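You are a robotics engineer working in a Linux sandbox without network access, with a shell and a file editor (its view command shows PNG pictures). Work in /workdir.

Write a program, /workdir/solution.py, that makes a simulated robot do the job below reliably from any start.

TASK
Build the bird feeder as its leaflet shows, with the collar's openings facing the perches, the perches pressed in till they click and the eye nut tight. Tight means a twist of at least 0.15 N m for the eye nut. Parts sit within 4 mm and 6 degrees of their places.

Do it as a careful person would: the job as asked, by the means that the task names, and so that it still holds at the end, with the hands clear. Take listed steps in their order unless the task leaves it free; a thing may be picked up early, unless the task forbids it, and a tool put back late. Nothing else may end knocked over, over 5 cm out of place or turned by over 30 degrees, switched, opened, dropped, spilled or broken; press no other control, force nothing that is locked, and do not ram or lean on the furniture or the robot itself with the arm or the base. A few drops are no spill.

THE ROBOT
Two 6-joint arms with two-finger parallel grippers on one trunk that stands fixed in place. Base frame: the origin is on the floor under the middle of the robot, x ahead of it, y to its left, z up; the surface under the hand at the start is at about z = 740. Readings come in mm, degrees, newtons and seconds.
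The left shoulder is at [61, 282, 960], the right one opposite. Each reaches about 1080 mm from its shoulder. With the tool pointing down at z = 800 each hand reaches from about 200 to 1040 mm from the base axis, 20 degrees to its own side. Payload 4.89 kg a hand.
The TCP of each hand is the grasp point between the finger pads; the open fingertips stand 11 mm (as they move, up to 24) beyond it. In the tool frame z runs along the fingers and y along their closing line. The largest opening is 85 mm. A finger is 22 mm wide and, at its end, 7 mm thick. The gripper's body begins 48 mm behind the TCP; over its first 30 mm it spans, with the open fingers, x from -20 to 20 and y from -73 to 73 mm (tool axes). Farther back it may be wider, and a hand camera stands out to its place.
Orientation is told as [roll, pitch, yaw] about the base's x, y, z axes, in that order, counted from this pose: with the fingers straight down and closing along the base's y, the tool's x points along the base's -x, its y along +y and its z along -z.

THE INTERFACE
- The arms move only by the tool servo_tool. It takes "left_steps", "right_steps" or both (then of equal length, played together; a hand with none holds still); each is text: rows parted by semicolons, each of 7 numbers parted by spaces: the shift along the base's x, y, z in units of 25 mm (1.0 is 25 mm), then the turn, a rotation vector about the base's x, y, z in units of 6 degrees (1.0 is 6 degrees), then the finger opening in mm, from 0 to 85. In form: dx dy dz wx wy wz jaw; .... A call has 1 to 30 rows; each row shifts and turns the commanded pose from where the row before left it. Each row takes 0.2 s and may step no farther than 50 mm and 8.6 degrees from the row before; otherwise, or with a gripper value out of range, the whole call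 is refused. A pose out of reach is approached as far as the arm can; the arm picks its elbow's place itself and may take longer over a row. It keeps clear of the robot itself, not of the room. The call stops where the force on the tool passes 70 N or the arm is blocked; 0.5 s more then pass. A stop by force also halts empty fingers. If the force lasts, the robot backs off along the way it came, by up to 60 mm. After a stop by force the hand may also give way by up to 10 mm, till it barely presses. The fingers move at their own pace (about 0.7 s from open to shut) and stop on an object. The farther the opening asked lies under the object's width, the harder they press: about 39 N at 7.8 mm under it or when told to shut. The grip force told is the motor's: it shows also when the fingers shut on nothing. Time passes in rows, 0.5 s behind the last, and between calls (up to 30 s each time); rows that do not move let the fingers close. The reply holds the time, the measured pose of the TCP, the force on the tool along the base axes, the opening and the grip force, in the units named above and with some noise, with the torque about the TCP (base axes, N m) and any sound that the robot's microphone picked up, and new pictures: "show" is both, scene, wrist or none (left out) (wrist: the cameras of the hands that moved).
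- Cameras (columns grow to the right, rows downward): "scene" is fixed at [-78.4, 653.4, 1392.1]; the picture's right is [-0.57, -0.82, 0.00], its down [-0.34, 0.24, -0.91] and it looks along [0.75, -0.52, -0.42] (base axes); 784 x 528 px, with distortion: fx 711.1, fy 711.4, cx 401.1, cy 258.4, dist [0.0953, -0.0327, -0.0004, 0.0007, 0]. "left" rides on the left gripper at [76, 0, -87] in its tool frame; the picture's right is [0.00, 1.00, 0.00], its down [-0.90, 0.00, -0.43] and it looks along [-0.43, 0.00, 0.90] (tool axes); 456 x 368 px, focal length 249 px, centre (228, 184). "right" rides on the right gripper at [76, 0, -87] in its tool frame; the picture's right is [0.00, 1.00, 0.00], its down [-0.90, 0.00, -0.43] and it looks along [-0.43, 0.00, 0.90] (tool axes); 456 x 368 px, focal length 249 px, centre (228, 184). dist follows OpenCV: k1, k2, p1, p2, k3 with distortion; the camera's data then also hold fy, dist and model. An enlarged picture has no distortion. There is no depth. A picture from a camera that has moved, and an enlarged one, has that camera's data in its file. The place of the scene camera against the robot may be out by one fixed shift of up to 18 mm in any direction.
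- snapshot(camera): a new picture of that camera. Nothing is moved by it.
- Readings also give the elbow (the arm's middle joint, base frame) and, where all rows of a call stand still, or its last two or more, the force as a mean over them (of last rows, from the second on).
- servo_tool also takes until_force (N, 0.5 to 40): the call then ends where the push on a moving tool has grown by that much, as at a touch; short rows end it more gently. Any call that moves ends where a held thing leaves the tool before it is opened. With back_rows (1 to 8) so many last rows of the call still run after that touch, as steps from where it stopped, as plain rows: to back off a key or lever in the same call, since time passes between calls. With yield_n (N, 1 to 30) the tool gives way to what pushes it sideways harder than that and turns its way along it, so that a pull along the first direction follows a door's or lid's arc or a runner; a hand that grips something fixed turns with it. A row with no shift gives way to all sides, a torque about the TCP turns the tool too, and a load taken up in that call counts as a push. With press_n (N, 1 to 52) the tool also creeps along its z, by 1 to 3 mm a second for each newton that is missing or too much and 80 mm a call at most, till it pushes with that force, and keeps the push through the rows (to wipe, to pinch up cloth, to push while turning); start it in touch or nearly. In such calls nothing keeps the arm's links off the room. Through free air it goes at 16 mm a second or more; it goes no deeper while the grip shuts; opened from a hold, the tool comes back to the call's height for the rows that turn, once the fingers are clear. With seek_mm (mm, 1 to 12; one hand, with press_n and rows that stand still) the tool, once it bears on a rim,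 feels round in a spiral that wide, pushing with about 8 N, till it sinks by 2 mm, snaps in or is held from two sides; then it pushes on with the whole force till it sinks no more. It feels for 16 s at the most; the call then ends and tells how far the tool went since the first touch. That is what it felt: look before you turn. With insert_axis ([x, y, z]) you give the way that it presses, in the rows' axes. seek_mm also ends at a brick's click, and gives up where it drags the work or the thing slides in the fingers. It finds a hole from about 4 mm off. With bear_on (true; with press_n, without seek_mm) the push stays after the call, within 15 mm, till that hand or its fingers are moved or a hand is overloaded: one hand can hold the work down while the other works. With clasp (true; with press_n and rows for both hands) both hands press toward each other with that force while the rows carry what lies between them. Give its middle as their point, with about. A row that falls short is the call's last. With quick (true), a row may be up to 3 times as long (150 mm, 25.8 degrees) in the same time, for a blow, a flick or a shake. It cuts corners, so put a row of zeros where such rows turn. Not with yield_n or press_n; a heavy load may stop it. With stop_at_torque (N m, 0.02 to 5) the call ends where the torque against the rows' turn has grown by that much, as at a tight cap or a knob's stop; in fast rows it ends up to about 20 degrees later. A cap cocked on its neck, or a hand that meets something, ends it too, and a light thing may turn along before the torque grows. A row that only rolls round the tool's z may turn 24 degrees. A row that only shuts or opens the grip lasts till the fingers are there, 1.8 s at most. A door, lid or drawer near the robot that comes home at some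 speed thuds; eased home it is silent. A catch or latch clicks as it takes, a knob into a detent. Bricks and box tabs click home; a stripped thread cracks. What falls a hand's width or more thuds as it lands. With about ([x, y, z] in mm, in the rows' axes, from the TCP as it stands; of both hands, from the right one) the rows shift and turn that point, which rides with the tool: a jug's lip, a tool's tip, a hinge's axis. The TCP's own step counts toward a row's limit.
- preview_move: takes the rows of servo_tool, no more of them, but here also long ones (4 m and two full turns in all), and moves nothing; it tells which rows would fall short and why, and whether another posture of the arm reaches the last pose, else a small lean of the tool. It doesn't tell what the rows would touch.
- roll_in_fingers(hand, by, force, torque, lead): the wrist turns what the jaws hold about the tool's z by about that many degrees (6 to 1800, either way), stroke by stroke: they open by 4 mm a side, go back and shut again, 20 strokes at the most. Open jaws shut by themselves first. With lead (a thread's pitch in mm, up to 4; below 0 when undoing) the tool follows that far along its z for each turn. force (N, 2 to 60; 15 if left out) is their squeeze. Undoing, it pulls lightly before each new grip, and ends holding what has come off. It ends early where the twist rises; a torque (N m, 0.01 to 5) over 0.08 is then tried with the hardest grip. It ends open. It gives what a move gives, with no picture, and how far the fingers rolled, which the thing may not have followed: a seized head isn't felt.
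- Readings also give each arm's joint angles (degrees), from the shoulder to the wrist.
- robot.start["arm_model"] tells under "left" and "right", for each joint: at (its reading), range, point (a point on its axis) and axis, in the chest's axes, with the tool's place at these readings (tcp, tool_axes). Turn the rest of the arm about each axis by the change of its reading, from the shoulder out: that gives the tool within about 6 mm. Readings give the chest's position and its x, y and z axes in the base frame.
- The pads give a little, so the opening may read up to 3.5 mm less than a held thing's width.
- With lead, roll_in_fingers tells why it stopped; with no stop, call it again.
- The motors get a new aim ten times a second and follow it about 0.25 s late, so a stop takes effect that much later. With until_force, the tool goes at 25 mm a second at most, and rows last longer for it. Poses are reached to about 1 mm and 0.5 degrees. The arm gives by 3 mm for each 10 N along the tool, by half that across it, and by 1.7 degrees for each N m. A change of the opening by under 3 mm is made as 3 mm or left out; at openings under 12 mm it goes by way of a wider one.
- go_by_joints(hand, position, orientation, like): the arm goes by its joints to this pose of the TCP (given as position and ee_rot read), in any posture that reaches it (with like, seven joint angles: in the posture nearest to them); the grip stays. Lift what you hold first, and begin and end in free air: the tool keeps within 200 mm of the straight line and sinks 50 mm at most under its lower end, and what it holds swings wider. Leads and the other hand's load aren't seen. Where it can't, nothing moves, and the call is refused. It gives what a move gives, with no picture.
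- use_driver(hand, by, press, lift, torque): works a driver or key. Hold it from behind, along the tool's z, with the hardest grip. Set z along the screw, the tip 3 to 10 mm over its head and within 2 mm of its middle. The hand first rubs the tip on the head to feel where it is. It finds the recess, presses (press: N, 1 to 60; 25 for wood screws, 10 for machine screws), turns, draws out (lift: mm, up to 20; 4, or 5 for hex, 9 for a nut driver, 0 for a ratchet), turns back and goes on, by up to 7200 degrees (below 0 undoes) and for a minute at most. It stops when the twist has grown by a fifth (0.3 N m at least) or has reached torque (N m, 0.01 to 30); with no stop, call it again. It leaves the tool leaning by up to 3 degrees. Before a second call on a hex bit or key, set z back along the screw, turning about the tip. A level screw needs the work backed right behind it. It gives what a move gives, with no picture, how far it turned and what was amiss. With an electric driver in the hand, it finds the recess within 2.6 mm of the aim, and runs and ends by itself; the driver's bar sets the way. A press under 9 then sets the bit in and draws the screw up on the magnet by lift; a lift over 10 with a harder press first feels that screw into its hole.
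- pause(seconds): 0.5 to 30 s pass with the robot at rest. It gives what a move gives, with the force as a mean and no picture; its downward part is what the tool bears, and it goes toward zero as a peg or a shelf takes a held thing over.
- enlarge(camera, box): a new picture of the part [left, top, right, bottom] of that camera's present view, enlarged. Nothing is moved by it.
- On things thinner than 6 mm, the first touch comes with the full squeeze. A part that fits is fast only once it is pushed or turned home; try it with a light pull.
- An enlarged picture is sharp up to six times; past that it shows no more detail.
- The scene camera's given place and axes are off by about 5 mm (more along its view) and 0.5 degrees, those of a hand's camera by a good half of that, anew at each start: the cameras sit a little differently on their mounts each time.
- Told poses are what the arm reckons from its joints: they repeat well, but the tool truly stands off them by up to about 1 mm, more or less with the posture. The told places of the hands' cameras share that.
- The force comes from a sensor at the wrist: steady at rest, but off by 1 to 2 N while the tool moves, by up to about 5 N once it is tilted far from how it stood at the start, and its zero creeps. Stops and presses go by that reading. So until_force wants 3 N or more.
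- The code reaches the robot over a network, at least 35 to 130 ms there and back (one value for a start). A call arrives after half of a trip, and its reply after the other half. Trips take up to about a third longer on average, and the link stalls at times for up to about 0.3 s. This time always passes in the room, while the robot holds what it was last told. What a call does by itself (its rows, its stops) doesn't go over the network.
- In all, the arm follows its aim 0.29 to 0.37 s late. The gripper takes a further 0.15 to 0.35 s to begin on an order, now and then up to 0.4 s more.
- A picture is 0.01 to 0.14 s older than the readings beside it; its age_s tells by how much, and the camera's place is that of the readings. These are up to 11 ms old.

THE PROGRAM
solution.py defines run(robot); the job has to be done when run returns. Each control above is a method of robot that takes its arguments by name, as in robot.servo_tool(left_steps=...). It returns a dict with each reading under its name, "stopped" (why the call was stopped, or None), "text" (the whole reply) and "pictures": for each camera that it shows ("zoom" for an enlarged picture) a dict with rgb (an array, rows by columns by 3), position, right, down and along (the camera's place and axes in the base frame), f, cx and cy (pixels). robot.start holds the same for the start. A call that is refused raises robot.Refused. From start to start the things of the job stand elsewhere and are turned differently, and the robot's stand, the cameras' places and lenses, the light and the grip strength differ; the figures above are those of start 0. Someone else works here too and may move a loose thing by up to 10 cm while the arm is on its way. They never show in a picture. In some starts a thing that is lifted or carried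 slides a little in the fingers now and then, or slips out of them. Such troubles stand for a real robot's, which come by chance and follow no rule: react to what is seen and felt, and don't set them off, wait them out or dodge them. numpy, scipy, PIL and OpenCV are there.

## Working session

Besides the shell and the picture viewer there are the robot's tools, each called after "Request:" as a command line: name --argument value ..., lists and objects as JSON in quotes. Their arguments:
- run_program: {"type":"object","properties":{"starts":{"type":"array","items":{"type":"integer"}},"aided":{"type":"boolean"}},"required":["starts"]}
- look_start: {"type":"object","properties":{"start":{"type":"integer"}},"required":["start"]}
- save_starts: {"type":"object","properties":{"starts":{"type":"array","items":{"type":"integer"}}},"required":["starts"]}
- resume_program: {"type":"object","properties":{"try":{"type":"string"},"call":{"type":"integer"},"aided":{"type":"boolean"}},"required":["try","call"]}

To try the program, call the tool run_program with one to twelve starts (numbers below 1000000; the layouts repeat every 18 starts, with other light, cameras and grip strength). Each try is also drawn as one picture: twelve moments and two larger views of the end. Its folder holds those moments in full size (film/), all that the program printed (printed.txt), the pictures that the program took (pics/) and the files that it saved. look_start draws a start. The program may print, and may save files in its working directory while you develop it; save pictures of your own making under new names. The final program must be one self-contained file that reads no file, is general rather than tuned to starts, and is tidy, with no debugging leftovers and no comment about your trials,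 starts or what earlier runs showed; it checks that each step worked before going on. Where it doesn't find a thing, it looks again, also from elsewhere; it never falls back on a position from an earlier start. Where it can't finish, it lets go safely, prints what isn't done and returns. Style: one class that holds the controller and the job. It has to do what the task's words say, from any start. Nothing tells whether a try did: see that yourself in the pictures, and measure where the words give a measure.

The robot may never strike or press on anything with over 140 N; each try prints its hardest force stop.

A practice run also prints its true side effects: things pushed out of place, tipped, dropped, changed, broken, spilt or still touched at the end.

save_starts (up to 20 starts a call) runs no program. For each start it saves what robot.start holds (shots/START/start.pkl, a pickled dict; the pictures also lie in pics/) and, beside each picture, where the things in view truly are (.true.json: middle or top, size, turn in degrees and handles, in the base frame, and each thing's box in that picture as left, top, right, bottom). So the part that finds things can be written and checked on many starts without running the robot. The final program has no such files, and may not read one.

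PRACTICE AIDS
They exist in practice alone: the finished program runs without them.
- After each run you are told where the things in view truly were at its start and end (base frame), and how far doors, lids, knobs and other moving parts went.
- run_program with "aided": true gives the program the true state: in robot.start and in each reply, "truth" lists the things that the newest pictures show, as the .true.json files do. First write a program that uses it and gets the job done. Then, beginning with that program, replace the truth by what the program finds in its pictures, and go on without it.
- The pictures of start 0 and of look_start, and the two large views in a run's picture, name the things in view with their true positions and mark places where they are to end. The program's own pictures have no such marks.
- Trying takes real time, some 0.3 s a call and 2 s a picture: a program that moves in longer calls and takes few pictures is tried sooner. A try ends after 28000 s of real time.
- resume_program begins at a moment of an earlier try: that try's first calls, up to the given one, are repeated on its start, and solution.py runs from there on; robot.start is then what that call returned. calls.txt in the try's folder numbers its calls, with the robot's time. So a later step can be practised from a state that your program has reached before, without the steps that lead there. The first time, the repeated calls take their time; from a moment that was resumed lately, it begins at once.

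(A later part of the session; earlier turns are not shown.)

```bash
cd /workdir; ls; ls scratch | head -80; wc -l src/*.py; cat build.sh; cat log.sh scratch/log.sh 2>/dev/null
```

```text
build.sh
dev
main.py
pics
runs
scratch
shots
solution.py
src
start0
P.pkl
a.png
b.png
e1.py
e2.py
e3.py
e4.py
e5.py
e6.py
e7.py
ed.py
grid.py
log.sh
m1.py
m2.py
m3.py
meas.py
off.py
plan.txt
sheet.py
sheet0.png
sheet1.png
sheet2.png
show.py
src_018
stats.py
t_cal.py
t_cal2.py
t_cal3.py
t_detect.py
t_dish.py
t_drop.py
t_hand.py
t_l2.py
t_load.py
t_perch.py
t_plan.py
t_room.py
t_tr.py
t_tube.py
t_tube2.py
t_tube3.py
tile.py
tp.py
  218 src/a_head.py
  215 src/b_arm.py
  327 src/c_see.py
  256 src/d_look.py
  199 src/e_plan.py
  337 src/f_job.py
 1552 total
#!/bin/sh
# build.sh [hook.py]: main.py from src/, solution.py = main.py (+ hook)
cd /workdir && cat src/a_head.py src/b_arm.py src/c_see.py src/d_look.py src/e_plan.py src/f_job.py > main.py && cat main.py "$@" > solution.py && python3 -c "import solution" && wc -l main.py
#!/bin/sh
# log.sh RUN pattern : short log
for d in /workdir/runs/$1*; do echo "== $(basename $d)"; grep -E "$2" $d/printed.txt | sed -E 's/ at \[[^]]*\]//; s/goal \[[^]]*\]//; s/  +/ /g' | cut -c1-${3:-150}; done
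```

```bash
cd /workdir; cat src/a_head.py src/b_arm.py
```

```text
"""Builds the bird feeder as its leaflet shows.

Lengths are in mm and angles in degrees. A pose is a 4 x 4 matrix; a part's own frame has
its origin in the middle of its underside and its z along its axis.
"""
import itertools
from types import SimpleNamespace

import cv2
import numpy as np
from scipy.spatial.transform import Rotation


def pose(position=(0, 0, 0), turn=(0, 0, 0)):
    """The pose at a position, turned by a rotation vector."""
    matrix = np.eye(4)
    matrix[:3, :3] = cv2.Rodrigues(np.radians(np.array(turn, float)))[0]
    matrix[:3, 3] = position
    return matrix


def inverse(place):
    return np.linalg.inv(place)


def carry(place, points):
    """Points of a frame, told in the frame that its pose is told in."""
    return np.asarray(points, float) @ place[:3, :3].T + place[:3, 3]


def raised(place, height):
    return pose((0, 0, height)) @ place


def turn_of(place):
    """The rotation vector of a pose."""
    return Rotation.from_matrix(place[:3, :3]).as_rotvec(degrees=True)


def yaw_of(place):
    return np.degrees(np.arctan2(-place[0, 1], place[1, 1]))


def heading_of(place, rest):
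    """The yaw of a part that rests upright, or the way that the axis of a lying one points."""
    return np.degrees(np.arctan2(*place[1::-1, 2])) if rest[0] % 180 else yaw_of(place)


def wrapped(angle, period=360):
    return (angle + period / 2) % period - period / 2


def sine(angle):
    return np.sin(np.radians(angle))


def cosine(angle):
    return np.cos(np.radians(angle))


def tool_pose(position, angles):
    """The tool's pose for a position and the roll, pitch and yaw that the robot tells."""
    matrix = pose(position)
    matrix[:3, :3] = Rotation.from_euler('xyz', angles, degrees=True).as_matrix() * (-1, 1, -1)
    return matrix


def angles_of(tool):
    return Rotation.from_matrix(tool[:3, :3] * (-1, 1, -1)).as_euler('xyz', degrees=True)


def circle(radius, height, count=48, x=0):
    angles = np.arange(count) * 360 / count
    return np.c_[x + radius * cosine(angles), radius * sine(angles), np.full(count, height)]


def hull(*profile, place=pose(), count=48):
    """The corners of a convex solid of revolution, from its (radius, height) profile."""
    return carry(place, np.vstack([circle(radius, height, count) for radius, height in profile]))


def skin(*profile, place=pose()):
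    """Points some 7 mm apart on the surface that a (radius, height) profile sweeps."""
    stations = [profile[-1]]
    for start, end in zip(profile, profile[1:]):
        count = int(np.hypot(*np.subtract(end, start)) / 7) + 1
        stations.extend(np.linspace(start, end, count, endpoint=False))
    return carry(place, np.vstack([circle(r, z, int(r * .9) + 3) for r, z in stations]))


def describe(**figures):
    """A kind of part.

    colour, solids, bore and creases give its looks and surface its bulk. rests lists how it
    can lie, as (tilt, yaw after which it looks the same, height over the table). It is
    gripped across width, depth behind the fingertips, which stay above its height floor,
    with the tool leaning by one of leans; if it lies on its side, at its height waist.
    seat is its height in the feeder and entry its height when it first meets the feeder.
    """
    part = SimpleNamespace(**{'bore': (), 'creases': (), 'flat': False, 'keyed': False,
                              'entry': ROD_TIP, **figures})
    part.corners = np.vstack(part.solids)
    part.radius = np.hypot(*part.surface[:, :2].T).max()
    part.height = part.surface[:, 2].max()
    part.middle = np.array([0, 0, (part.corners[:, 2].min() + part.corners[:, 2].max()) / 2])
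    return part


ROW_UNITS = (25, 25, 25, 6, 6, 6)
TIGHT = .15
ROD_TIP = 178
NUT_HOME = 168
SOCKET_OFFSET = 58
PERCH_BAR = pose((0, 0, 30), (90, 0, 0))
NUT_EYE = [pose((0, 0, 27), (30 * k, 0, 0)) @ pose((0, 12, 0)) for k in range(12)]
PARTS = {
    'dish': describe(
        colour='green', solids=[hull((77.8, 16), count=96)], keyed=True,
        creases=[circle(74.3, 16, 96), circle(34, 10)]
        + [circle(r, 19, 20, side * SOCKET_OFFSET) for r in (9, 4) for side in (1, -1)],
        surface=np.vstack([skin((78, 0), (78, 16), (66, 18), (48, 18), (34, 10)),
                           skin((3, 10), (3, ROD_TIP))]),
        rests=[(0, 0, 0)], width=6, depth=12, floor=150, leans=(30, 20, 40), seat=0),
    'cone': describe(
        colour='yellow',
        solids=[hull((19.5, 0), (19.5, 4.4), (9, 17.5)), hull((9, 17.5), (9, 28))],
        creases=[circle(9, 28, 24), circle(4, 28, 16)],
        surface=skin((19.5, 0), (19.5, 4.4), (9, 17.5), (9, 28)),
        rests=[(0, 0, 0), (114, 360, 0)],
        width=18, depth=8, floor=16.4, leans=(38, 43), waist=23, seat=6),
    'collar': describe(
        colour='red', solids=[hull((28.9, 0), (28.9, 40))], keyed=True,
        bore=[circle(22, 0), circle(22, 28), circle(26.8, 40)], creases=[circle(28.9, 40)],
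        surface=skin((29, 0), (29, 40)), rests=[(0, 0, 0), (90, 180, 0)],
        width=58, depth=10, floor=17.3, leans=(38, 43), waist=24, seat=6),
    'perch': describe(
        colour='black', keyed=True, flat=True,
        solids=[hull((4.8, -30), (5.9, -29), (5.9, 29), (4.8, 30), place=PERCH_BAR, count=24),
                hull((6.9, 10), (6.9, 30), count=24), hull((3.5, 0), (3.5, 10), count=12)],
        surface=np.vstack([skin((6, -30), (6, 30), place=PERCH_BAR),
                           skin((3.5, 0), (3.5, 10), (7, 10), (7, 30))]),
        rests=[(0, 180, 6), (90, 360, 0)],
        width=14, depth=7, floor=18.4, leans=(30, 38, -30, -38), waist=30, seat=11, entry=19),
    'tube': describe(
        colour='pale', solids=[hull((25, 0), (25, 100))],
        bore=[circle(22, 0), circle(22, 100)], creases=[circle(25, 100), circle(25, 0)],
        surface=skin((25, 0), (25, 100)), rests=[(0, 0, 0), (90, 180, 0)],
        width=50, depth=14, floor=70, leans=(30, 38, 45), waist=70, seat=34),
    'top': describe(
        colour='red', solids=[hull((29, 0), (29, 13), (28, 14))], creases=[circle(4, 14, 16)],
        surface=skin((29, 0), (29, 14), (4, 14)), rests=[(0, 0, 0)],
        width=58, depth=7, floor=2, leans=(25, 32, 38), waist=7, seat=126),
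    'roof': describe(
        colour='green',
        solids=[hull((60, 0), (60, 3.4), (14, 25), count=72), hull((14, 25), (14, 37))],
        creases=[circle(14, 37, 32), circle(4, 37, 16)],
        surface=skin((60, 0), (60, 3.4), (14, 25), (14, 37)), rests=[(0, 0, 0)],
        width=27, depth=7, floor=25.7, leans=(20, 28, 35), waist=31, seat=131),
    'nut': describe(
        colour='yellow', flat=True,
        solids=[hull((12.5, 0), (12.5, 12), (5, 16), count=32)]
        + [hull((2.4, -3.6), (2.4, 3.6), place=piece, count=10) for piece in NUT_EYE],
        surface=np.vstack([skin((12.5, 0), (12.5, 12), (5, 16))]
                          + [skin((2.4, 0), place=piece) for piece in NUT_EYE]),
        rests=[(108.5, 360, 0), (0, 180, 0)],
        width=5, depth=8, floor=19, leans=(0, 20, -20, 35, -35), waist=7, seat=174),
}
ORDER = ('cone', 'collar', 'perch 1', 'perch 2', 'tube', 'top', 'roof', 'nut')
HANDS = ('left', 'right')
PROBES = sorted(((1.4 * step + .7 * row, 1.2 * row, 0) for step in range(-6, 7)
                 for row in range(-3, 4)), key=lambda at: np.hypot(at[0] / 1.5, at[1]))[1:31]


def other_hand(hand):
    return HANDS[hand == 'left']


def part_of(name):
    return PARTS[name.split()[0]]


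def fingertip(gap):
    """How far the fingertips stand beyond the TCP."""
    return np.sqrt(57 ** 2 - (gap / 2 - 5) ** 2) - 33


def hand_boxes(gap):
    """Boxes round the pad, finger, link, palm, body, plug and camera, for y >= 0."""
    tip, y = fingertip(gap), gap / 2
    return np.array([[(-11, y, tip - 20), (11, y + 8, tip)],
                     [(-13.5, y, tip - 40), (13.5, y + 15, tip - 20)],
                     [(-19, max(y - 12, min(y + 1, 8)), -46), (19, y + 28, tip - 38)],
                     [(-20, 0, -100), (20, max(66, y + 32), -46)],
                     [(-38, 0, -145), (38, 42, -100)],
                     [(-57, 0, -125), (-33, 20, -85)],
                     [(35, 0, -132), (101, 16, -84)]])


class FeederBuilder:
    """Finds the parts with the hand cameras and puts them together."""

    def __init__(self, robot):
        self.robot = robot
        self.reading = robot.start
        self.clicks = 0
        self.tight = False
        self.troubled = False
        self.sway = 0
        self.table = 740.
        self.arms = {hand: self.describe_arm(hand) for hand in HANDS}
        self.places = {}
        self.mounted = {}
        self.block = np.empty((0, 3))
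        self.clutter = np.empty((0, 3))
        self.cells = np.stack(np.meshgrid(np.arange(400., 1300, 10), np.arange(-800., 700, 10),
                                          indexing='ij'), -1)
        self.room = np.zeros(self.cells.shape[:2])

    # ---- The arms

    def describe_arm(self, hand):
        model, picture = self.reading['arm_model'][hand], self.reading['pictures'][hand]
        points, across = np.array(model['point']), np.array(model['axis'][1])
        flat = points - np.outer(points @ across, across)
        lengths = np.linalg.norm(np.diff(flat[[1, 3, 4, 6]], axis=0), axis=1)
        return SimpleNamespace(
            base=points[0] + self.reading['chest position'], upper=lengths[0], fore=lengths[1],
            link=abs((points[6] - points[5]) @ model['axis'][5]),
            tool=abs((model['tcp'] - points[5]) @ model['axis'][6]),
            offset=(points[6] - points[0]) @ across,
            mount=inverse(self.measured(hand)) @ self.told_camera(picture), correction=pose(),
            lens=(picture['f'], np.array([picture['cx'], picture['cy']]), picture['rgb'].shape),
            wood=np.array([.11, .22, 5.2]), aim=self.measured(hand), jaw=85., load=None)

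    def measured(self, hand):
        return tool_pose(self.reading[hand + '_position'], self.reading[hand + '_ee_rot'])

    def gap(self, hand):
        return self.reading[hand + '_finger_gap']

    def force(self, hand):
        return np.array(self.reading.get(hand + '_mean force', self.reading[hand + '_ft_force']))

    def use(self, control, **arguments):
        """Uses a control of the robot, and counts the clicks that are heard."""
        try:
            reply = getattr(self.robot, control)(**arguments)
        except self.robot.Refused as refusal:
            raise RuntimeError(f'the robot refused: {refusal}') from refusal
        self.clicks += any(word in str(reply.get('heard')) for word in ('snap', 'click'))
        return reply

    def servo(self, hand, steps, **options):
        """Plays steps (shift in mm, turn in degrees); tells whether they ran to their end."""
        arm = self.arms[hand]
        rows = [' '.join(f'{value:.4f}' for value in (*np.divide(step, ROW_UNITS), arm.jaw))
                for step in steps]
        for first in range(0, len(rows), 30):
            options[hand + '_steps'] = ';'.join(rows[first:first + 30])
            self.reading = self.use('servo_tool', **options)
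            if self.reading['stopped']:
                arm.aim = self.measured(hand)
                return False
        return True

    @staticmethod
    def between(start, end, step, turn=8.):
        """Tool poses from start to end, no farther apart than step and turn."""
        first, last = np.r_[start[:3, 3], angles_of(start)], np.r_[end[:3, 3], angles_of(end)]
        change = np.abs(last - first)
        count = int(max(np.linalg.norm(change[:3]) / step,
                        np.hypot(change[4], change[3] + change[5]) / turn)) + 1
        return [tool_pose(row[:3], row[3:]) for row in np.linspace(first, last, count + 1)]

    def glide(self, hand, target, step=35., rest=0, via=(), **options):
        """Moves the tool to a pose in straight lines; tells whether it got there without a stop."""
        arm = self.arms[hand]
        path = [arm.aim]
        for stop in (*via, target):
            path += self.between(path[-1], stop, step, 8.3)[1:]
        steps = [np.r_[after[:3, 3] - before[:3, 3], turn_of(after @ inverse(before))]
                 for before, after in zip(path, path[1:])]
        if not self.servo(hand, steps + [np.zeros(6)] * rest, **options):
            return False
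        arm.aim, reached = target.copy(), self.measured(hand)
        if np.linalg.norm(self.force(hand)) < 3:
            if np.linalg.norm(reached[:3, 3] - target[:3, 3]) > 1.2:
                arm.aim[:3, 3] = reached[:3, 3]
            if np.linalg.norm(turn_of(reached @ inverse(target))) > 1.2:
                arm.aim[:3, :3] = reached[:3, :3]
        return True

    def move(self, hand, target, step=35., rest=1, via=()):
        """Moves through free air."""
        arrived = self.glide(hand, target, step, rest, via)
        self.check_hold(hand)
        if not arrived:
            raise RuntimeError(f'the {hand} arm was stopped: {self.reading["stopped"]}')

    def set_jaw(self, hand, opening):
        self.arms[hand].jaw = min(opening, 85)
        self.servo(hand, [np.zeros(6)] * 4)

    def check_hold(self, hand):
        arm = self.arms[hand]
        if arm.load and self.gap(hand) < arm.load.width - min(4, arm.load.width / 2):
            name, arm.load = arm.load.name, None
            raise RuntimeError(f'the {name} slipped out of the fingers')

    def links(self, hand, tool):
        """The reach and the roll that a pose leaves to spare, and the axes of the links."""
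        arm, ahead = self.arms[hand], tool[:3, 2]
        wrist = tool[:3, 3] - arm.tool * ahead - arm.base
        bearing = np.degrees(np.arctan2(wrist[1], wrist[0]) - np.arcsin(
            np.clip(arm.offset / np.hypot(*wrist[:2]), -1, 1)))
        out = np.array([cosine(bearing), sine(bearing), 0])
        across = np.array([-out[1], out[0], 0])
        link = np.array([-ahead[2] * across[1], ahead[2] * across[0], ahead @ out])
        link /= np.linalg.norm(link)
        joint = wrist - arm.link * link
        span = np.hypot(joint @ out, joint[2])
        bend = (arm.upper ** 2 + span ** 2 - arm.fore ** 2) / (2 * arm.upper * span)
        slope = np.arctan2(joint[2], joint @ out) + np.arccos(min(bend, 1))
        elbow = arm.upper * (np.cos(slope) * out + (0, 0, np.sin(slope)))
        roll = np.degrees(np.arctan2(link @ tool[:3, 1], -link @ tool[:3, 0]))
        roll = max(abs(roll), abs(bearing - yaw_of(tool)))
        side = arm.offset * across
        axes = np.array([(elbow, joint - side), (joint - 1.1 * side, joint),
                         (joint - 15 * link, wrist), (wrist - 15 * ahead, wrist + 70 * ahead)])
        return arm.upper + arm.fore - span, 168 - roll, axes + arm.base

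    def clearances(self, hand, tool, gap, cloud, load=None):
        """The room that is left round the hand's boxes, the arm's links and the load."""
        axes = self.links(hand, tool)[2]
        near = carry(inverse(tool), cloud)
        near = near[np.einsum('ij,ij->i', near, near) < 220 ** 2]
        low, high = hand_boxes(gap).transpose(1, 0, 2)
        folded = np.c_[near[:, 0], np.abs(near[:, 1]), near[:, 2]][:, None]
        outside = np.maximum(np.maximum(low - folded, folded - high), 0)
        boxes = np.sqrt(np.einsum('ijk,ijk->ij', outside, outside).min(0, initial=1e4))
        up = tool[2, :3]
        bottoms = (np.minimum(low * up, high * up) @ (1, 0, 1) - high[:, 1] * abs(up[1])
                   + tool[2, 3] - self.table)
        offsets = cloud[cloud[:, 2] > axes[..., 2].min() - 110][:, None] - axes[:, 0]
        along = axes[:, 1] - axes[:, 0]
        share = np.clip((offsets * along).sum(2) / (along * along).sum(1), 0, 1)
        links = np.linalg.norm(offsets - share[..., None] * along, axis=2).min(0, initial=200)
        links = np.minimum(links, axes[..., 2].min(1) - self.table) - 52
        room = np.r_[np.minimum(boxes, bottoms) - (1, 1, 2, 4, 4, 4, 4), links]
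        if load:
            part, local = part_of(load.name), carry(inverse(load.grip), near)
            apart = np.maximum(np.hypot(*local[:, :2].T) - part.radius,
                               np.abs(local[:, 2] - part.height / 2) - part.height / 2)
            bottom = carry(tool @ load.grip, part.surface)[:, 2].min() - self.table
            room = np.r_[room, min(apart.min(initial=100), bottom)]
        return room

    def strain(self, hand, tool, gap, cloud, rise=0):
        """How awkward a pose and the way straight up from it are; infinite if impossible."""
        reach, roll, _ = self.links(hand, tool)
        reach = min(reach, self.links(hand, raised(tool, rise))[0])
        if reach < 4 or roll < 0:
            return np.inf
        least = np.inf
        for height in np.linspace(0, rise, int(rise / 35) + 1 + (rise > 0)):
            least = np.minimum(least, self.clearances(hand, raised(tool, height), gap, cloud))
            if least.min() <= 0:
                return np.inf
        crowding = (1.5 / (least[:2] + 2)).sum() + 12 / (least[2:].min() + 3)
        return crowding + 20 / reach + ((168 - roll) / 120) ** 2

    def obstacles(self, without=None):
        """Points on everything that stands on the table, but for one part and what it bears."""
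        return np.vstack([self.block, self.clutter] + [
            carry(place, part_of(name).surface) for name, place in self.things(without).items()])

    def things(self, without=None):
        """The poses of all parts that are not in a hand."""
        gone = {without, *(arm.load.name for arm in self.arms.values() if arm.load)}
        if 'dish' in gone:
            gone.update(self.mounted)
        seats = {name: self.places['dish'] @ seat for name, seat in self.mounted.items()}
        return {name: place for name, place in {**self.places, **seats}.items() if name not in gone}

    def within_reach(self, hand, tool):
        """The pose, drawn toward the shoulder as far as it takes to reach it."""
        inward = (self.arms[hand].base - tool[:3, 3]) * (1, 1, 0)
        while self.links(hand, tool)[0] < 3.5:
            tool = pose(inward / np.linalg.norm(inward) * 6) @ tool
        return tool

    def route(self, hand, start, end, step):
        """Tool poses from start to end, straight but for where that is out of reach."""
        return [self.within_reach(hand, tool) for tool in self.between(start, end, step)]

    def travel(self, hand, target, opening=None):
        """Takes a hand up, over everything in its way, and down to a pose with a new opening."""
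        arm = self.arms[hand]
        self.park(other_hand(hand))
        cloud, gap = self.obstacles(), self.gap(hand) if opening is None else opening
        step, margins = (25, (20, 12, 6)) if arm.load else (35, (35, 20, 10))

        def clear(start, end, gap, margin, load=None):
            return all(self.clearances(hand, tool, gap, cloud, load).min() > margin
                       for tool in self.route(hand, start, end, step))

        lowest, widest = min(arm.aim[2, 3], target[2, 3]), max(gap, self.gap(hand))
        for margin, level in itertools.product(margins, lowest + np.arange(0, 350, 25)):
            first, second = (raised(end, max(level - end[2, 3], 0)) for end in (arm.aim, target))
            if clear(first, second, widest, margin, arm.load) and clear(second, target, gap, -1):
                break
        else:
            raise RuntimeError(f'the {hand} hand finds no free way')
        for start, end in ((arm.aim, first), (first, second), (second, target)):
            if end is second and opening is not None:
                arm.jaw = opening
            if end is target and opening is not None and abs(self.gap(hand) - opening) > 4:
                self.set_jaw(hand, opening)
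            if np.abs(end - start).max() > .01:
                path = self.route(hand, start, end, step)
                self.move(hand, path[-1], step + 8, 1, path[1:-1])

    def park(self, hand):
        """Draws a hand back to its own side, above everything on the table."""
        arm = self.arms[hand]
        home = tool_pose((430, arm.base[1] * 1.1, self.table + 330), (0, 0, 0))
        if np.linalg.norm(arm.aim[:3, 3] - home[:3, 3]) > 20:
            rise = self.table + 300 - arm.aim[2, 3]
            if rise > 10:
                path = self.route(hand, arm.aim, raised(arm.aim, rise), 40)
                self.move(hand, path[-1], 48, 0, path[1:-1])
            self.move(hand, home, 48, 0, self.route(hand, arm.aim, home, 40)[1:-1])
```

```bash
cd /workdir; cat src/c_see.py
```

```text
    # ---- The cameras

    @staticmethod
    def told_camera(picture):
        camera = pose(picture['position'])
        camera[:3, :3] = np.c_[picture['right'], picture['down'], picture['along']]
        return camera

    def camera(self, view):
        return view.told @ self.arms[view.hand].correction

    def project(self, view, points):
        """Where points show in a picture, as (column, row) from its first pixel's middle."""
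        camera = self.camera(view)
        local = (points - camera[:3, 3]) @ camera[:3, :3]
        return view.centre - .5 + view.focal * local[..., :2] / np.maximum(local[..., 2:], 5)

    def point_at(self, view, pixel, height):
        """The point at a height that a pixel shows."""
        camera = self.camera(view)
        ray = camera[:3, :3] @ np.r_[(pixel + .5 - view.centre) / view.focal, 1]
        return camera[:3, 3] + ray * (height - camera[2, 3]) / min(ray[2], -.05)

    def scale(self, view, point):
        """Pixels to the mm at a point."""
        camera = self.camera(view)
        return view.focal / max((point - camera[:3, 3]) @ camera[:3, 2], 5)

    @staticmethod
    def sample(image, pixels, outside=0):
        pixels = np.asarray(pixels, np.float32)
        flat = pixels.reshape(-1, pixels.shape[-2], 2)
        values = cv2.remap(image, flat, None, cv2.INTER_LINEAR, borderValue=(outside,) * 3)
        return values.reshape(pixels.shape[:-1] + image.shape[2:])

    @staticmethod
    def fill(mask, pixels, value=1):
        corners = np.round(np.clip(pixels, -5000, 5000) * 16).astype(np.int32)
        cv2.fillConvexPoly(mask, cv2.convexHull(corners), value, shift=4)

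    def picture(self, hand, around=None):
        """A picture of a hand's camera, enlarged to the given points if there are any."""
        arm = self.arms[hand]
        if around is None:
            data = self.use('snapshot', camera=hand)['pictures'][hand]
        else:
            focal, centre, (rows, columns, _) = arm.lens
            pixels = self.project(SimpleNamespace(hand=hand, focal=focal, centre=centre,
                                                  told=self.measured(hand) @ arm.mount), around)
            size = np.array([columns, rows])
            half = size / 2 * np.clip(((np.ptp(pixels, axis=0) * 1.2 + 14) / size).max(), .17, 1)
            middle = np.clip((pixels.min(0) + pixels.max(0)) / 2, half, size - half)
            box = [int(round(edge)) for edge in np.r_[middle - half, middle + half]]
            data = self.use('enlarge', camera=hand, box=box)['pictures']['zoom']
        return self.develop(hand, data, self.gap(hand))

    def develop(self, hand, data, gap):
        """A picture with its camera, the colours in it and what the fingers leave open."""
        arm, told = self.arms[hand], self.told_camera(data)
        view = SimpleNamespace(hand=hand, told=told, tool=told @ inverse(arm.mount),
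                               focal=data['f'], centre=np.array([data['cx'], data['cy']]),
                               open=np.ones(data['rgb'].shape[:2], np.float32))
        for box, side in itertools.product(hand_boxes(gap)[:4], (1, -1)):
            corners = np.array(list(itertools.product(*(box + [[-.7], [.7]]).T))) * (1, side, 1)
            self.fill(view.open, self.project(view, carry(view.tool, corners)), 0)
        rgb = cv2.GaussianBlur(data['rgb'].astype(np.float32), (0, 0), .8)
        red, green, blue = np.log(rgb + 12).transpose(2, 0, 1)
        view.tones = np.dstack([red - green, green - blue, (red + green + blue) / 3])
        warm, gold, light = view.tones.transpose(2, 0, 1)
        wood = (np.abs(warm - .14) < .14) & (np.abs(gold - .28) < .15) & (light > 4.4)
        if wood.mean() > .1:
            arm.wood = np.median(view.tones[wood], axis=0)
        warm, gold, light = (view.tones - arm.wood.astype(np.float32)).transpose(2, 0, 1)

        def over(value, limit, softness):
            return np.clip(.5 + (value - limit) / softness, 0, 1)

        greenish, dark = over(-warm, .27, .12), over(-light, .45, .3)
        grey = over(-.85 * gold - .5 * warm, .1, .08) * (1 - greenish) * over(-warm, -.1, .1)
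        reddish = over(warm, .3, .2) * over(-gold, -.35, .2)
        yellowish = over(gold, .22, .2) * (1 - greenish) * over(-warm, -.55, .2)
        sooty = over(-light, .9, .3) * (1 - np.maximum.reduce([greenish, reddish, yellowish]))
        view.colours = {'green': greenish, 'red': reddish, 'yellow': yellowish,
                        'black': np.maximum(grey * dark, sooty), 'pale': grey * (1 - dark)}
        view.colours['wood'] = np.maximum(1 - sum(view.colours.values()), 0)
        return view

    def silhouette(self, view, part, place, shape, corner=(0, 0)):
        """The pixels that a part covers, in a window of the picture."""
        mask = np.zeros(shape, np.uint8)
        for solid in part.solids:
            self.fill(mask, self.project(view, carry(place, solid)) - corner)
        if len(part.bore):
            through = np.ones(shape, np.uint8)
            for rim in part.bore:
                opening = np.zeros(shape, np.uint8)
                self.fill(opening, self.project(view, carry(place, rim)) - corner)
                through &= opening
            mask[through > 0] = 0
        return mask

    def hide(self, view, things):
        """Marks what these parts cover as not to be used."""
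        for name, place in things.items():
            mask = self.silhouette(view, part_of(name), place, view.open.shape)
            view.open[cv2.dilate(mask, np.ones((9, 9))) > 0] = 0

    def showing(self, view, part, place):
        """The share of a part that lies in the open part of a picture."""
        return self.sample(view.open, self.project(view, carry(place, part.corners))).mean()

    # ---- Finding the parts

    def resting(self, part, rest, yaw, middle):
        """The pose of a part that rests on the table with its middle over a point."""
        place = pose(turn=(0, 0, yaw)) @ pose(turn=(0, rest[0], 0))
        place[:2, 3] = middle[:2] - carry(place, part.middle)[:2]
        corners = part.surface if rest[0] == 0 else part.corners
        place[2, 3] = self.table + rest[2] - carry(place, corners)[:, 2].min()
        return place

    def match(self, view, part, place, slack):
        """Slides a part to where it fits a picture best; gives the fit (up to 1) and the pose."""
        middle = carry(place, part.middle)
        scale = self.scale(view, middle)
        band, play = int(max(4 * scale, 2)), int(slack * scale) + 1
        pixels = self.project(view, carry(place, part.corners))
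        corner = np.floor(pixels.min(0)) - band - 1
        columns, rows = (pixels.max(0) - corner).astype(int) + band + 3
        if max(columns, rows) > 700:
            return -1, place
        mask = self.silhouette(view, part, place, (rows, columns), corner)
        disc = cv2.getStructuringElement(cv2.MORPH_ELLIPSE, (2 * band + 1,) * 2)
        outer = (cv2.dilate(mask, disc) - mask).astype(np.float32)
        inner = mask - .7 * cv2.erode(mask, disc).astype(np.float32)
        window = np.float32([[1, 0, play - corner[0]], [0, 1, play - corner[1]]])
        colour, pale, known = (
            cv2.warpAffine(layer, window, (columns + 2 * play, rows + 2 * play))
            for layer in (view.colours[part.colour], view.colours['pale'], view.open))
        scores = (cv2.matchTemplate(colour * known, inner / max(inner.sum(), 1), cv2.TM_CCORR)
                  + cv2.matchTemplate((1 - np.maximum(colour, pale / 2)) * known,
                                      outer / max(outer.sum(), 1), cv2.TM_CCORR) - 1)
        _, score, _, best = cv2.minMaxLoc(scores)
        pixel = self.project(view, middle) + best - play
        return score, pose(self.point_at(view, pixel, middle[2]) - middle) @ place

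    def candidates(self, view, part):
        """Resting poses of a part that fit a picture, best first, each with its fit."""
        rows, columns = view.open.shape
        size = np.linalg.norm(np.ptp(part.corners, axis=0)) / 4
        spread = size * self.scale(view, self.point_at(
            view, np.array([columns / 2, rows / 3]), self.table)) / 2
        colour = view.colours[part.colour] * view.open
        blobs = (cv2.GaussianBlur(colour, (0, 0), spread)
                 - cv2.GaussianBlur(colour, (0, 0), 2.5 * spread))
        peaks = np.argwhere((blobs > .1) & (blobs >= cv2.dilate(blobs, np.ones((9, 9)))))
        peaks = [peak[::-1] for peak in sorted(peaks, key=lambda peak: -blobs[tuple(peak)])
                 if self.on_table(self.point_at(view, peak[::-1], self.table + part.middle[2]))]
        found = []
        for peak, rest in itertools.product(peaks[:10], part.rests):
            height = carry(self.resting(part, rest, 0, np.zeros(3)), part.middle)[2]
            middle, best, yaws = self.point_at(view, peak, height), 0, range(0, rest[1] + 1, 30)
            for slack, step in ((size, 10), (6, 4), (3, 0)):
                (score, place), best = max(
                    ((self.match(view, part, self.resting(part, rest, yaw, middle), slack), yaw)
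                     for yaw in yaws), key=lambda option: option[0][0])
                middle = carry(place, part.middle)
                yaws = (best - step, best, best + step) if rest[1] else (0,)
                if score < .1:
                    break
            found.append((score - .06 * (rest is not part.rests[0]), place))
        return sorted(found, key=lambda option: -option[0])

    def on_table(self, point):
        """Whether a point lies where a part of the job can be."""
        if not self.room.any():
            return True
        row, column = np.round((point[:2] - self.cells[0, 0]) / 10).astype(int)
        return self.room[max(row - 2, 0):max(row + 3, 0), max(column - 2, 0):max(column + 3, 0)].any()

    def search(self, name, views, near=None):
        """The pose in which a loose part fits the pictures best, or None."""
        part, best, least = part_of(name), None, .3
        others = [(part_of(other), place) for other, place in self.things().items()
                  if other != name and part_of(other).colour == part.colour]
        for view in views:
            for score, place in self.candidates(view, part)[:5]:
                middle = carry(place, part.middle)
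                if score < least or any(
                        np.linalg.norm(carry(there, other.middle) - middle) < max(25, .8 * part.radius)
                        and (other is part or self.match(view, other, there, 6)[0] > score - .1)
                        for other, there in others):
                    continue
                scores = [self.match(other, part, place, 10)[0] for other in views
                          if other is not view and self.showing(other, part, place) > .99]
                score = (score + sum(scores)) / (1.15 + len(scores))
                if near is not None:
                    score -= max(np.linalg.norm(middle - near) - 120, 0) / 1500
                if score > least:
                    best, least = place, score
        return best

    def contour(self, view, part, place, creases):
        """Points on a part's edges, their normals in the picture, and which are its outline."""
        loops = []
        for solid in part.solids:
            points = carry(place, solid)
            corners = cv2.convexHull(self.project(view, points).astype(np.float32),
                                     returnPoints=False)[:, 0]
            loops.append((points[corners], True))
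        eye = carry(inverse(place), self.camera(view)[:3, 3])
        loops += [(carry(place, crease), False) for crease in part.creases
                  if creases and eye[2] > crease[0, 2] + 10]
        covered = self.silhouette(view, part, place, view.open.shape).astype(np.float32)
        found = []
        for points, outline in loops:
            points = np.vstack([points, points[:1]])
            pixels = self.project(view, points)
            sides = np.diff(pixels, axis=0)
            run = np.r_[0, np.cumsum(np.linalg.norm(sides, axis=1) + 1e-6)]
            index = np.interp(np.arange(.1, run[-1], 5), run, np.arange(len(run)))
            whole, share = index.astype(int), (index % 1)[:, None]
            normals = sides[whole, ::-1] * (1, -1) / np.diff(run)[whole, None]
            at = pixels[whole] + share * sides[whole]
            normals *= np.sign(((at - pixels.mean(0)) * normals).sum(1))[:, None]
            keep = self.sample(view.open, at) > .99
            if outline:
                keep &= self.sample(covered, at + 2.5 * normals) < .3
            points = points[whole] * (1 - share) + points[whole + 1] * share
            found.append(np.c_[points, normals, np.full(len(at), outline)][keep])
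        found = np.vstack(found)
        return found[:, :3], found[:, 3:5], found[:, 5] > 0

    def edges(self, view, colour, pixels, normals, outline, width):
        """How far along its normal each point finds its edge, and how clear that edge is."""
        steps = np.arange(-np.ceil(width) - 2.5, np.ceil(width) + 2.6, .5)
        lines = pixels[:, None] + steps[:, None] * normals[:, None]
        tones, own = self.sample(view.tones, lines), self.sample(view.colours[colour], lines)
        strength = np.linalg.norm(tones[:, 5:-3] - tones[:, 3:-5], axis=2)
        strength *= self.sample(view.open, lines[:, 4:-4]) > .99
        leaving = np.maximum(own[:, :-8] - own[:, 8:], 0)
        steps = steps[4:-4]
        liking = np.where(outline[:, None], .15 + leaving, 1) * np.exp(-(steps / width) ** 2)
        best = np.argmax((np.sqrt(strength) * liking)[:, 1:-1], axis=1) + 1
        rows = np.arange(len(best))
        for _ in range(2):
            around = np.clip(best[:, None] + (0, -1, 1), 1, len(steps) - 2)
            best = around[rows, strength[rows[:, None], around].argmax(1)]
        before, peak, after = (strength[rows, best + k] for k in (-1, 0, 1))
        between = (after - before) / np.maximum(4 * peak - 2 * before - 2 * after, 1e-6)
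        clear = np.clip(peak / (.03 if colour == 'pale' else .05) - .3, 0, 1)
        return steps[best] + .5 * np.clip(between, -1, 1), clear

    def fit(self, views, part, place, spread, pivot=None, widths=(6, 4, 3, 2, 1.2, .8, .6),
            singly=None):
        """Fits a part's edges to pictures; gives its pose and the share of edges that agree.

        spread tells how far the pose may be off, along and about the pivot's axes. Where singly
        gives the part's pose before the camera in each picture, the camera's seat on its hand
        is fitted as well.
        """
        arm, middle = self.arms[views[0].hand], carry(place, part.middle)
        pivot = pose(middle) if pivot is None else pivot
        start = inverse(pivot) @ place
        stiffness = 1 / np.square(np.r_[spread, (3, 3, 3, .5, .5, .5) if singly else [1e-6] * 6])
        change, agreeing = np.zeros(12), 0
        for width in widths:
            if singly:
                arm.correction = pose(change[6:9], change[9:])
            normal, pull, votes = np.diag(stiffness), -stiffness * change, [0]
            for index, view in enumerate(views):
                scale, camera = self.scale(view, middle), self.camera(view)
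                guess = camera @ singly[index] if singly else place
                points, normals, outline = self.contour(view, part, guess, width <= 2)
                if len(points) < 5:
                    continue
                pixels, reach = self.project(view, points), max(width * scale, 1.5)
                misses, clear = self.edges(view, part.colour, pixels, normals, outline, reach)
                weights = clear / (1 + (2.5 * misses / reach) ** 2)
                weights *= min(60 / len(points), 1) / (.25 + (.15 * scale) ** 2)
                points = carry(place @ inverse(guess), points)
                misses += ((pixels - self.project(view, points)) * normals).sum(1)
                local = carry(inverse(camera), points)
                slope = np.c_[normals, -(normals * local[:, :2]).sum(1) / local[:, 2]]
                slope *= view.focal / local[:, 2:]
                turned = slope @ camera[:3, :3].T @ pivot[:3, :3]
                lever = carry(inverse(pivot), points) - change[:3]
                jacobian = np.c_[turned, np.radians(np.cross(lever, turned)),
                                 -slope, -np.radians(np.cross(local, slope))]
                normal += jacobian.T @ (jacobian * weights[:, None])
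                pull += jacobian.T @ (misses * weights)
                votes.extend(clear * (np.abs(misses) < .6 + .35 * scale))
            change += np.linalg.solve(normal, pull)
            place, agreeing = pivot @ pose(change[:3], change[3:6]) @ start, np.mean(votes)
        return place, agreeing

    def socket_yaw(self, view, place):
        """The dish's pose, turned so that its x runs through the socket holes if they show."""
        yaws = np.arange(-90, 90)
        spots = np.vstack([circle(r, 19, 8, side * SOCKET_OFFSET)
                           for r in (6.8, 1.5) for side in (1, -1)])
        pixels = self.project(view, np.array([carry(place @ pose(turn=(0, 0, yaw)), spots)
                                              for yaw in yaws]))
        light, known = self.sample(view.tones, pixels)[..., 2], self.sample(view.open, pixels)
        contrast = ((light[:, :16] - light[:, 16:]) * known[:, :16] * known[:, 16:]).sum(1)
        return place @ pose(turn=(0, 0, yaws[np.argmax(contrast)] * (contrast.max() > 7)))

    def arch_yaw(self, views, place):
        """The collar's pose, turned so that its x runs through the arches."""
        wall = np.vstack([circle(28.9, height, 240) for height in (4.5, 6, 7.5)])
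        yaws = np.arange(-90, 90, .5)
        sideways = np.array([-sine(yaws), cosine(yaws), 0 * yaws])
        evidence = 0
        for view in views:
            eye = carry(inverse(place), self.camera(view)[:3, 3])
            rays = eye - wall
            facing = (rays * wall)[:, :2].sum(1) / 28.9 > .15 * np.linalg.norm(rays, axis=1)
            ground = wall - rays * (wall[:, 2:] / rays[:, 2:])
            pixels = self.project(view, carry(place, wall))
            hole = (.5 - self.sample(view.colours['red'], pixels)) * self.sample(view.open, pixels)
            opening = np.maximum(np.abs(wall @ sideways), np.abs(ground @ sideways)) < 12
            evidence += (hole * facing) @ opening
        if evidence.max() < 5:
            raise RuntimeError('the arches of the collar are not to be seen')
        best = np.convolve(np.r_[evidence[-3:], evidence, evidence[:3]], np.ones(7), 'valid')
        return place @ pose(turn=(0, 0, yaws[np.argmax(best)]))
```

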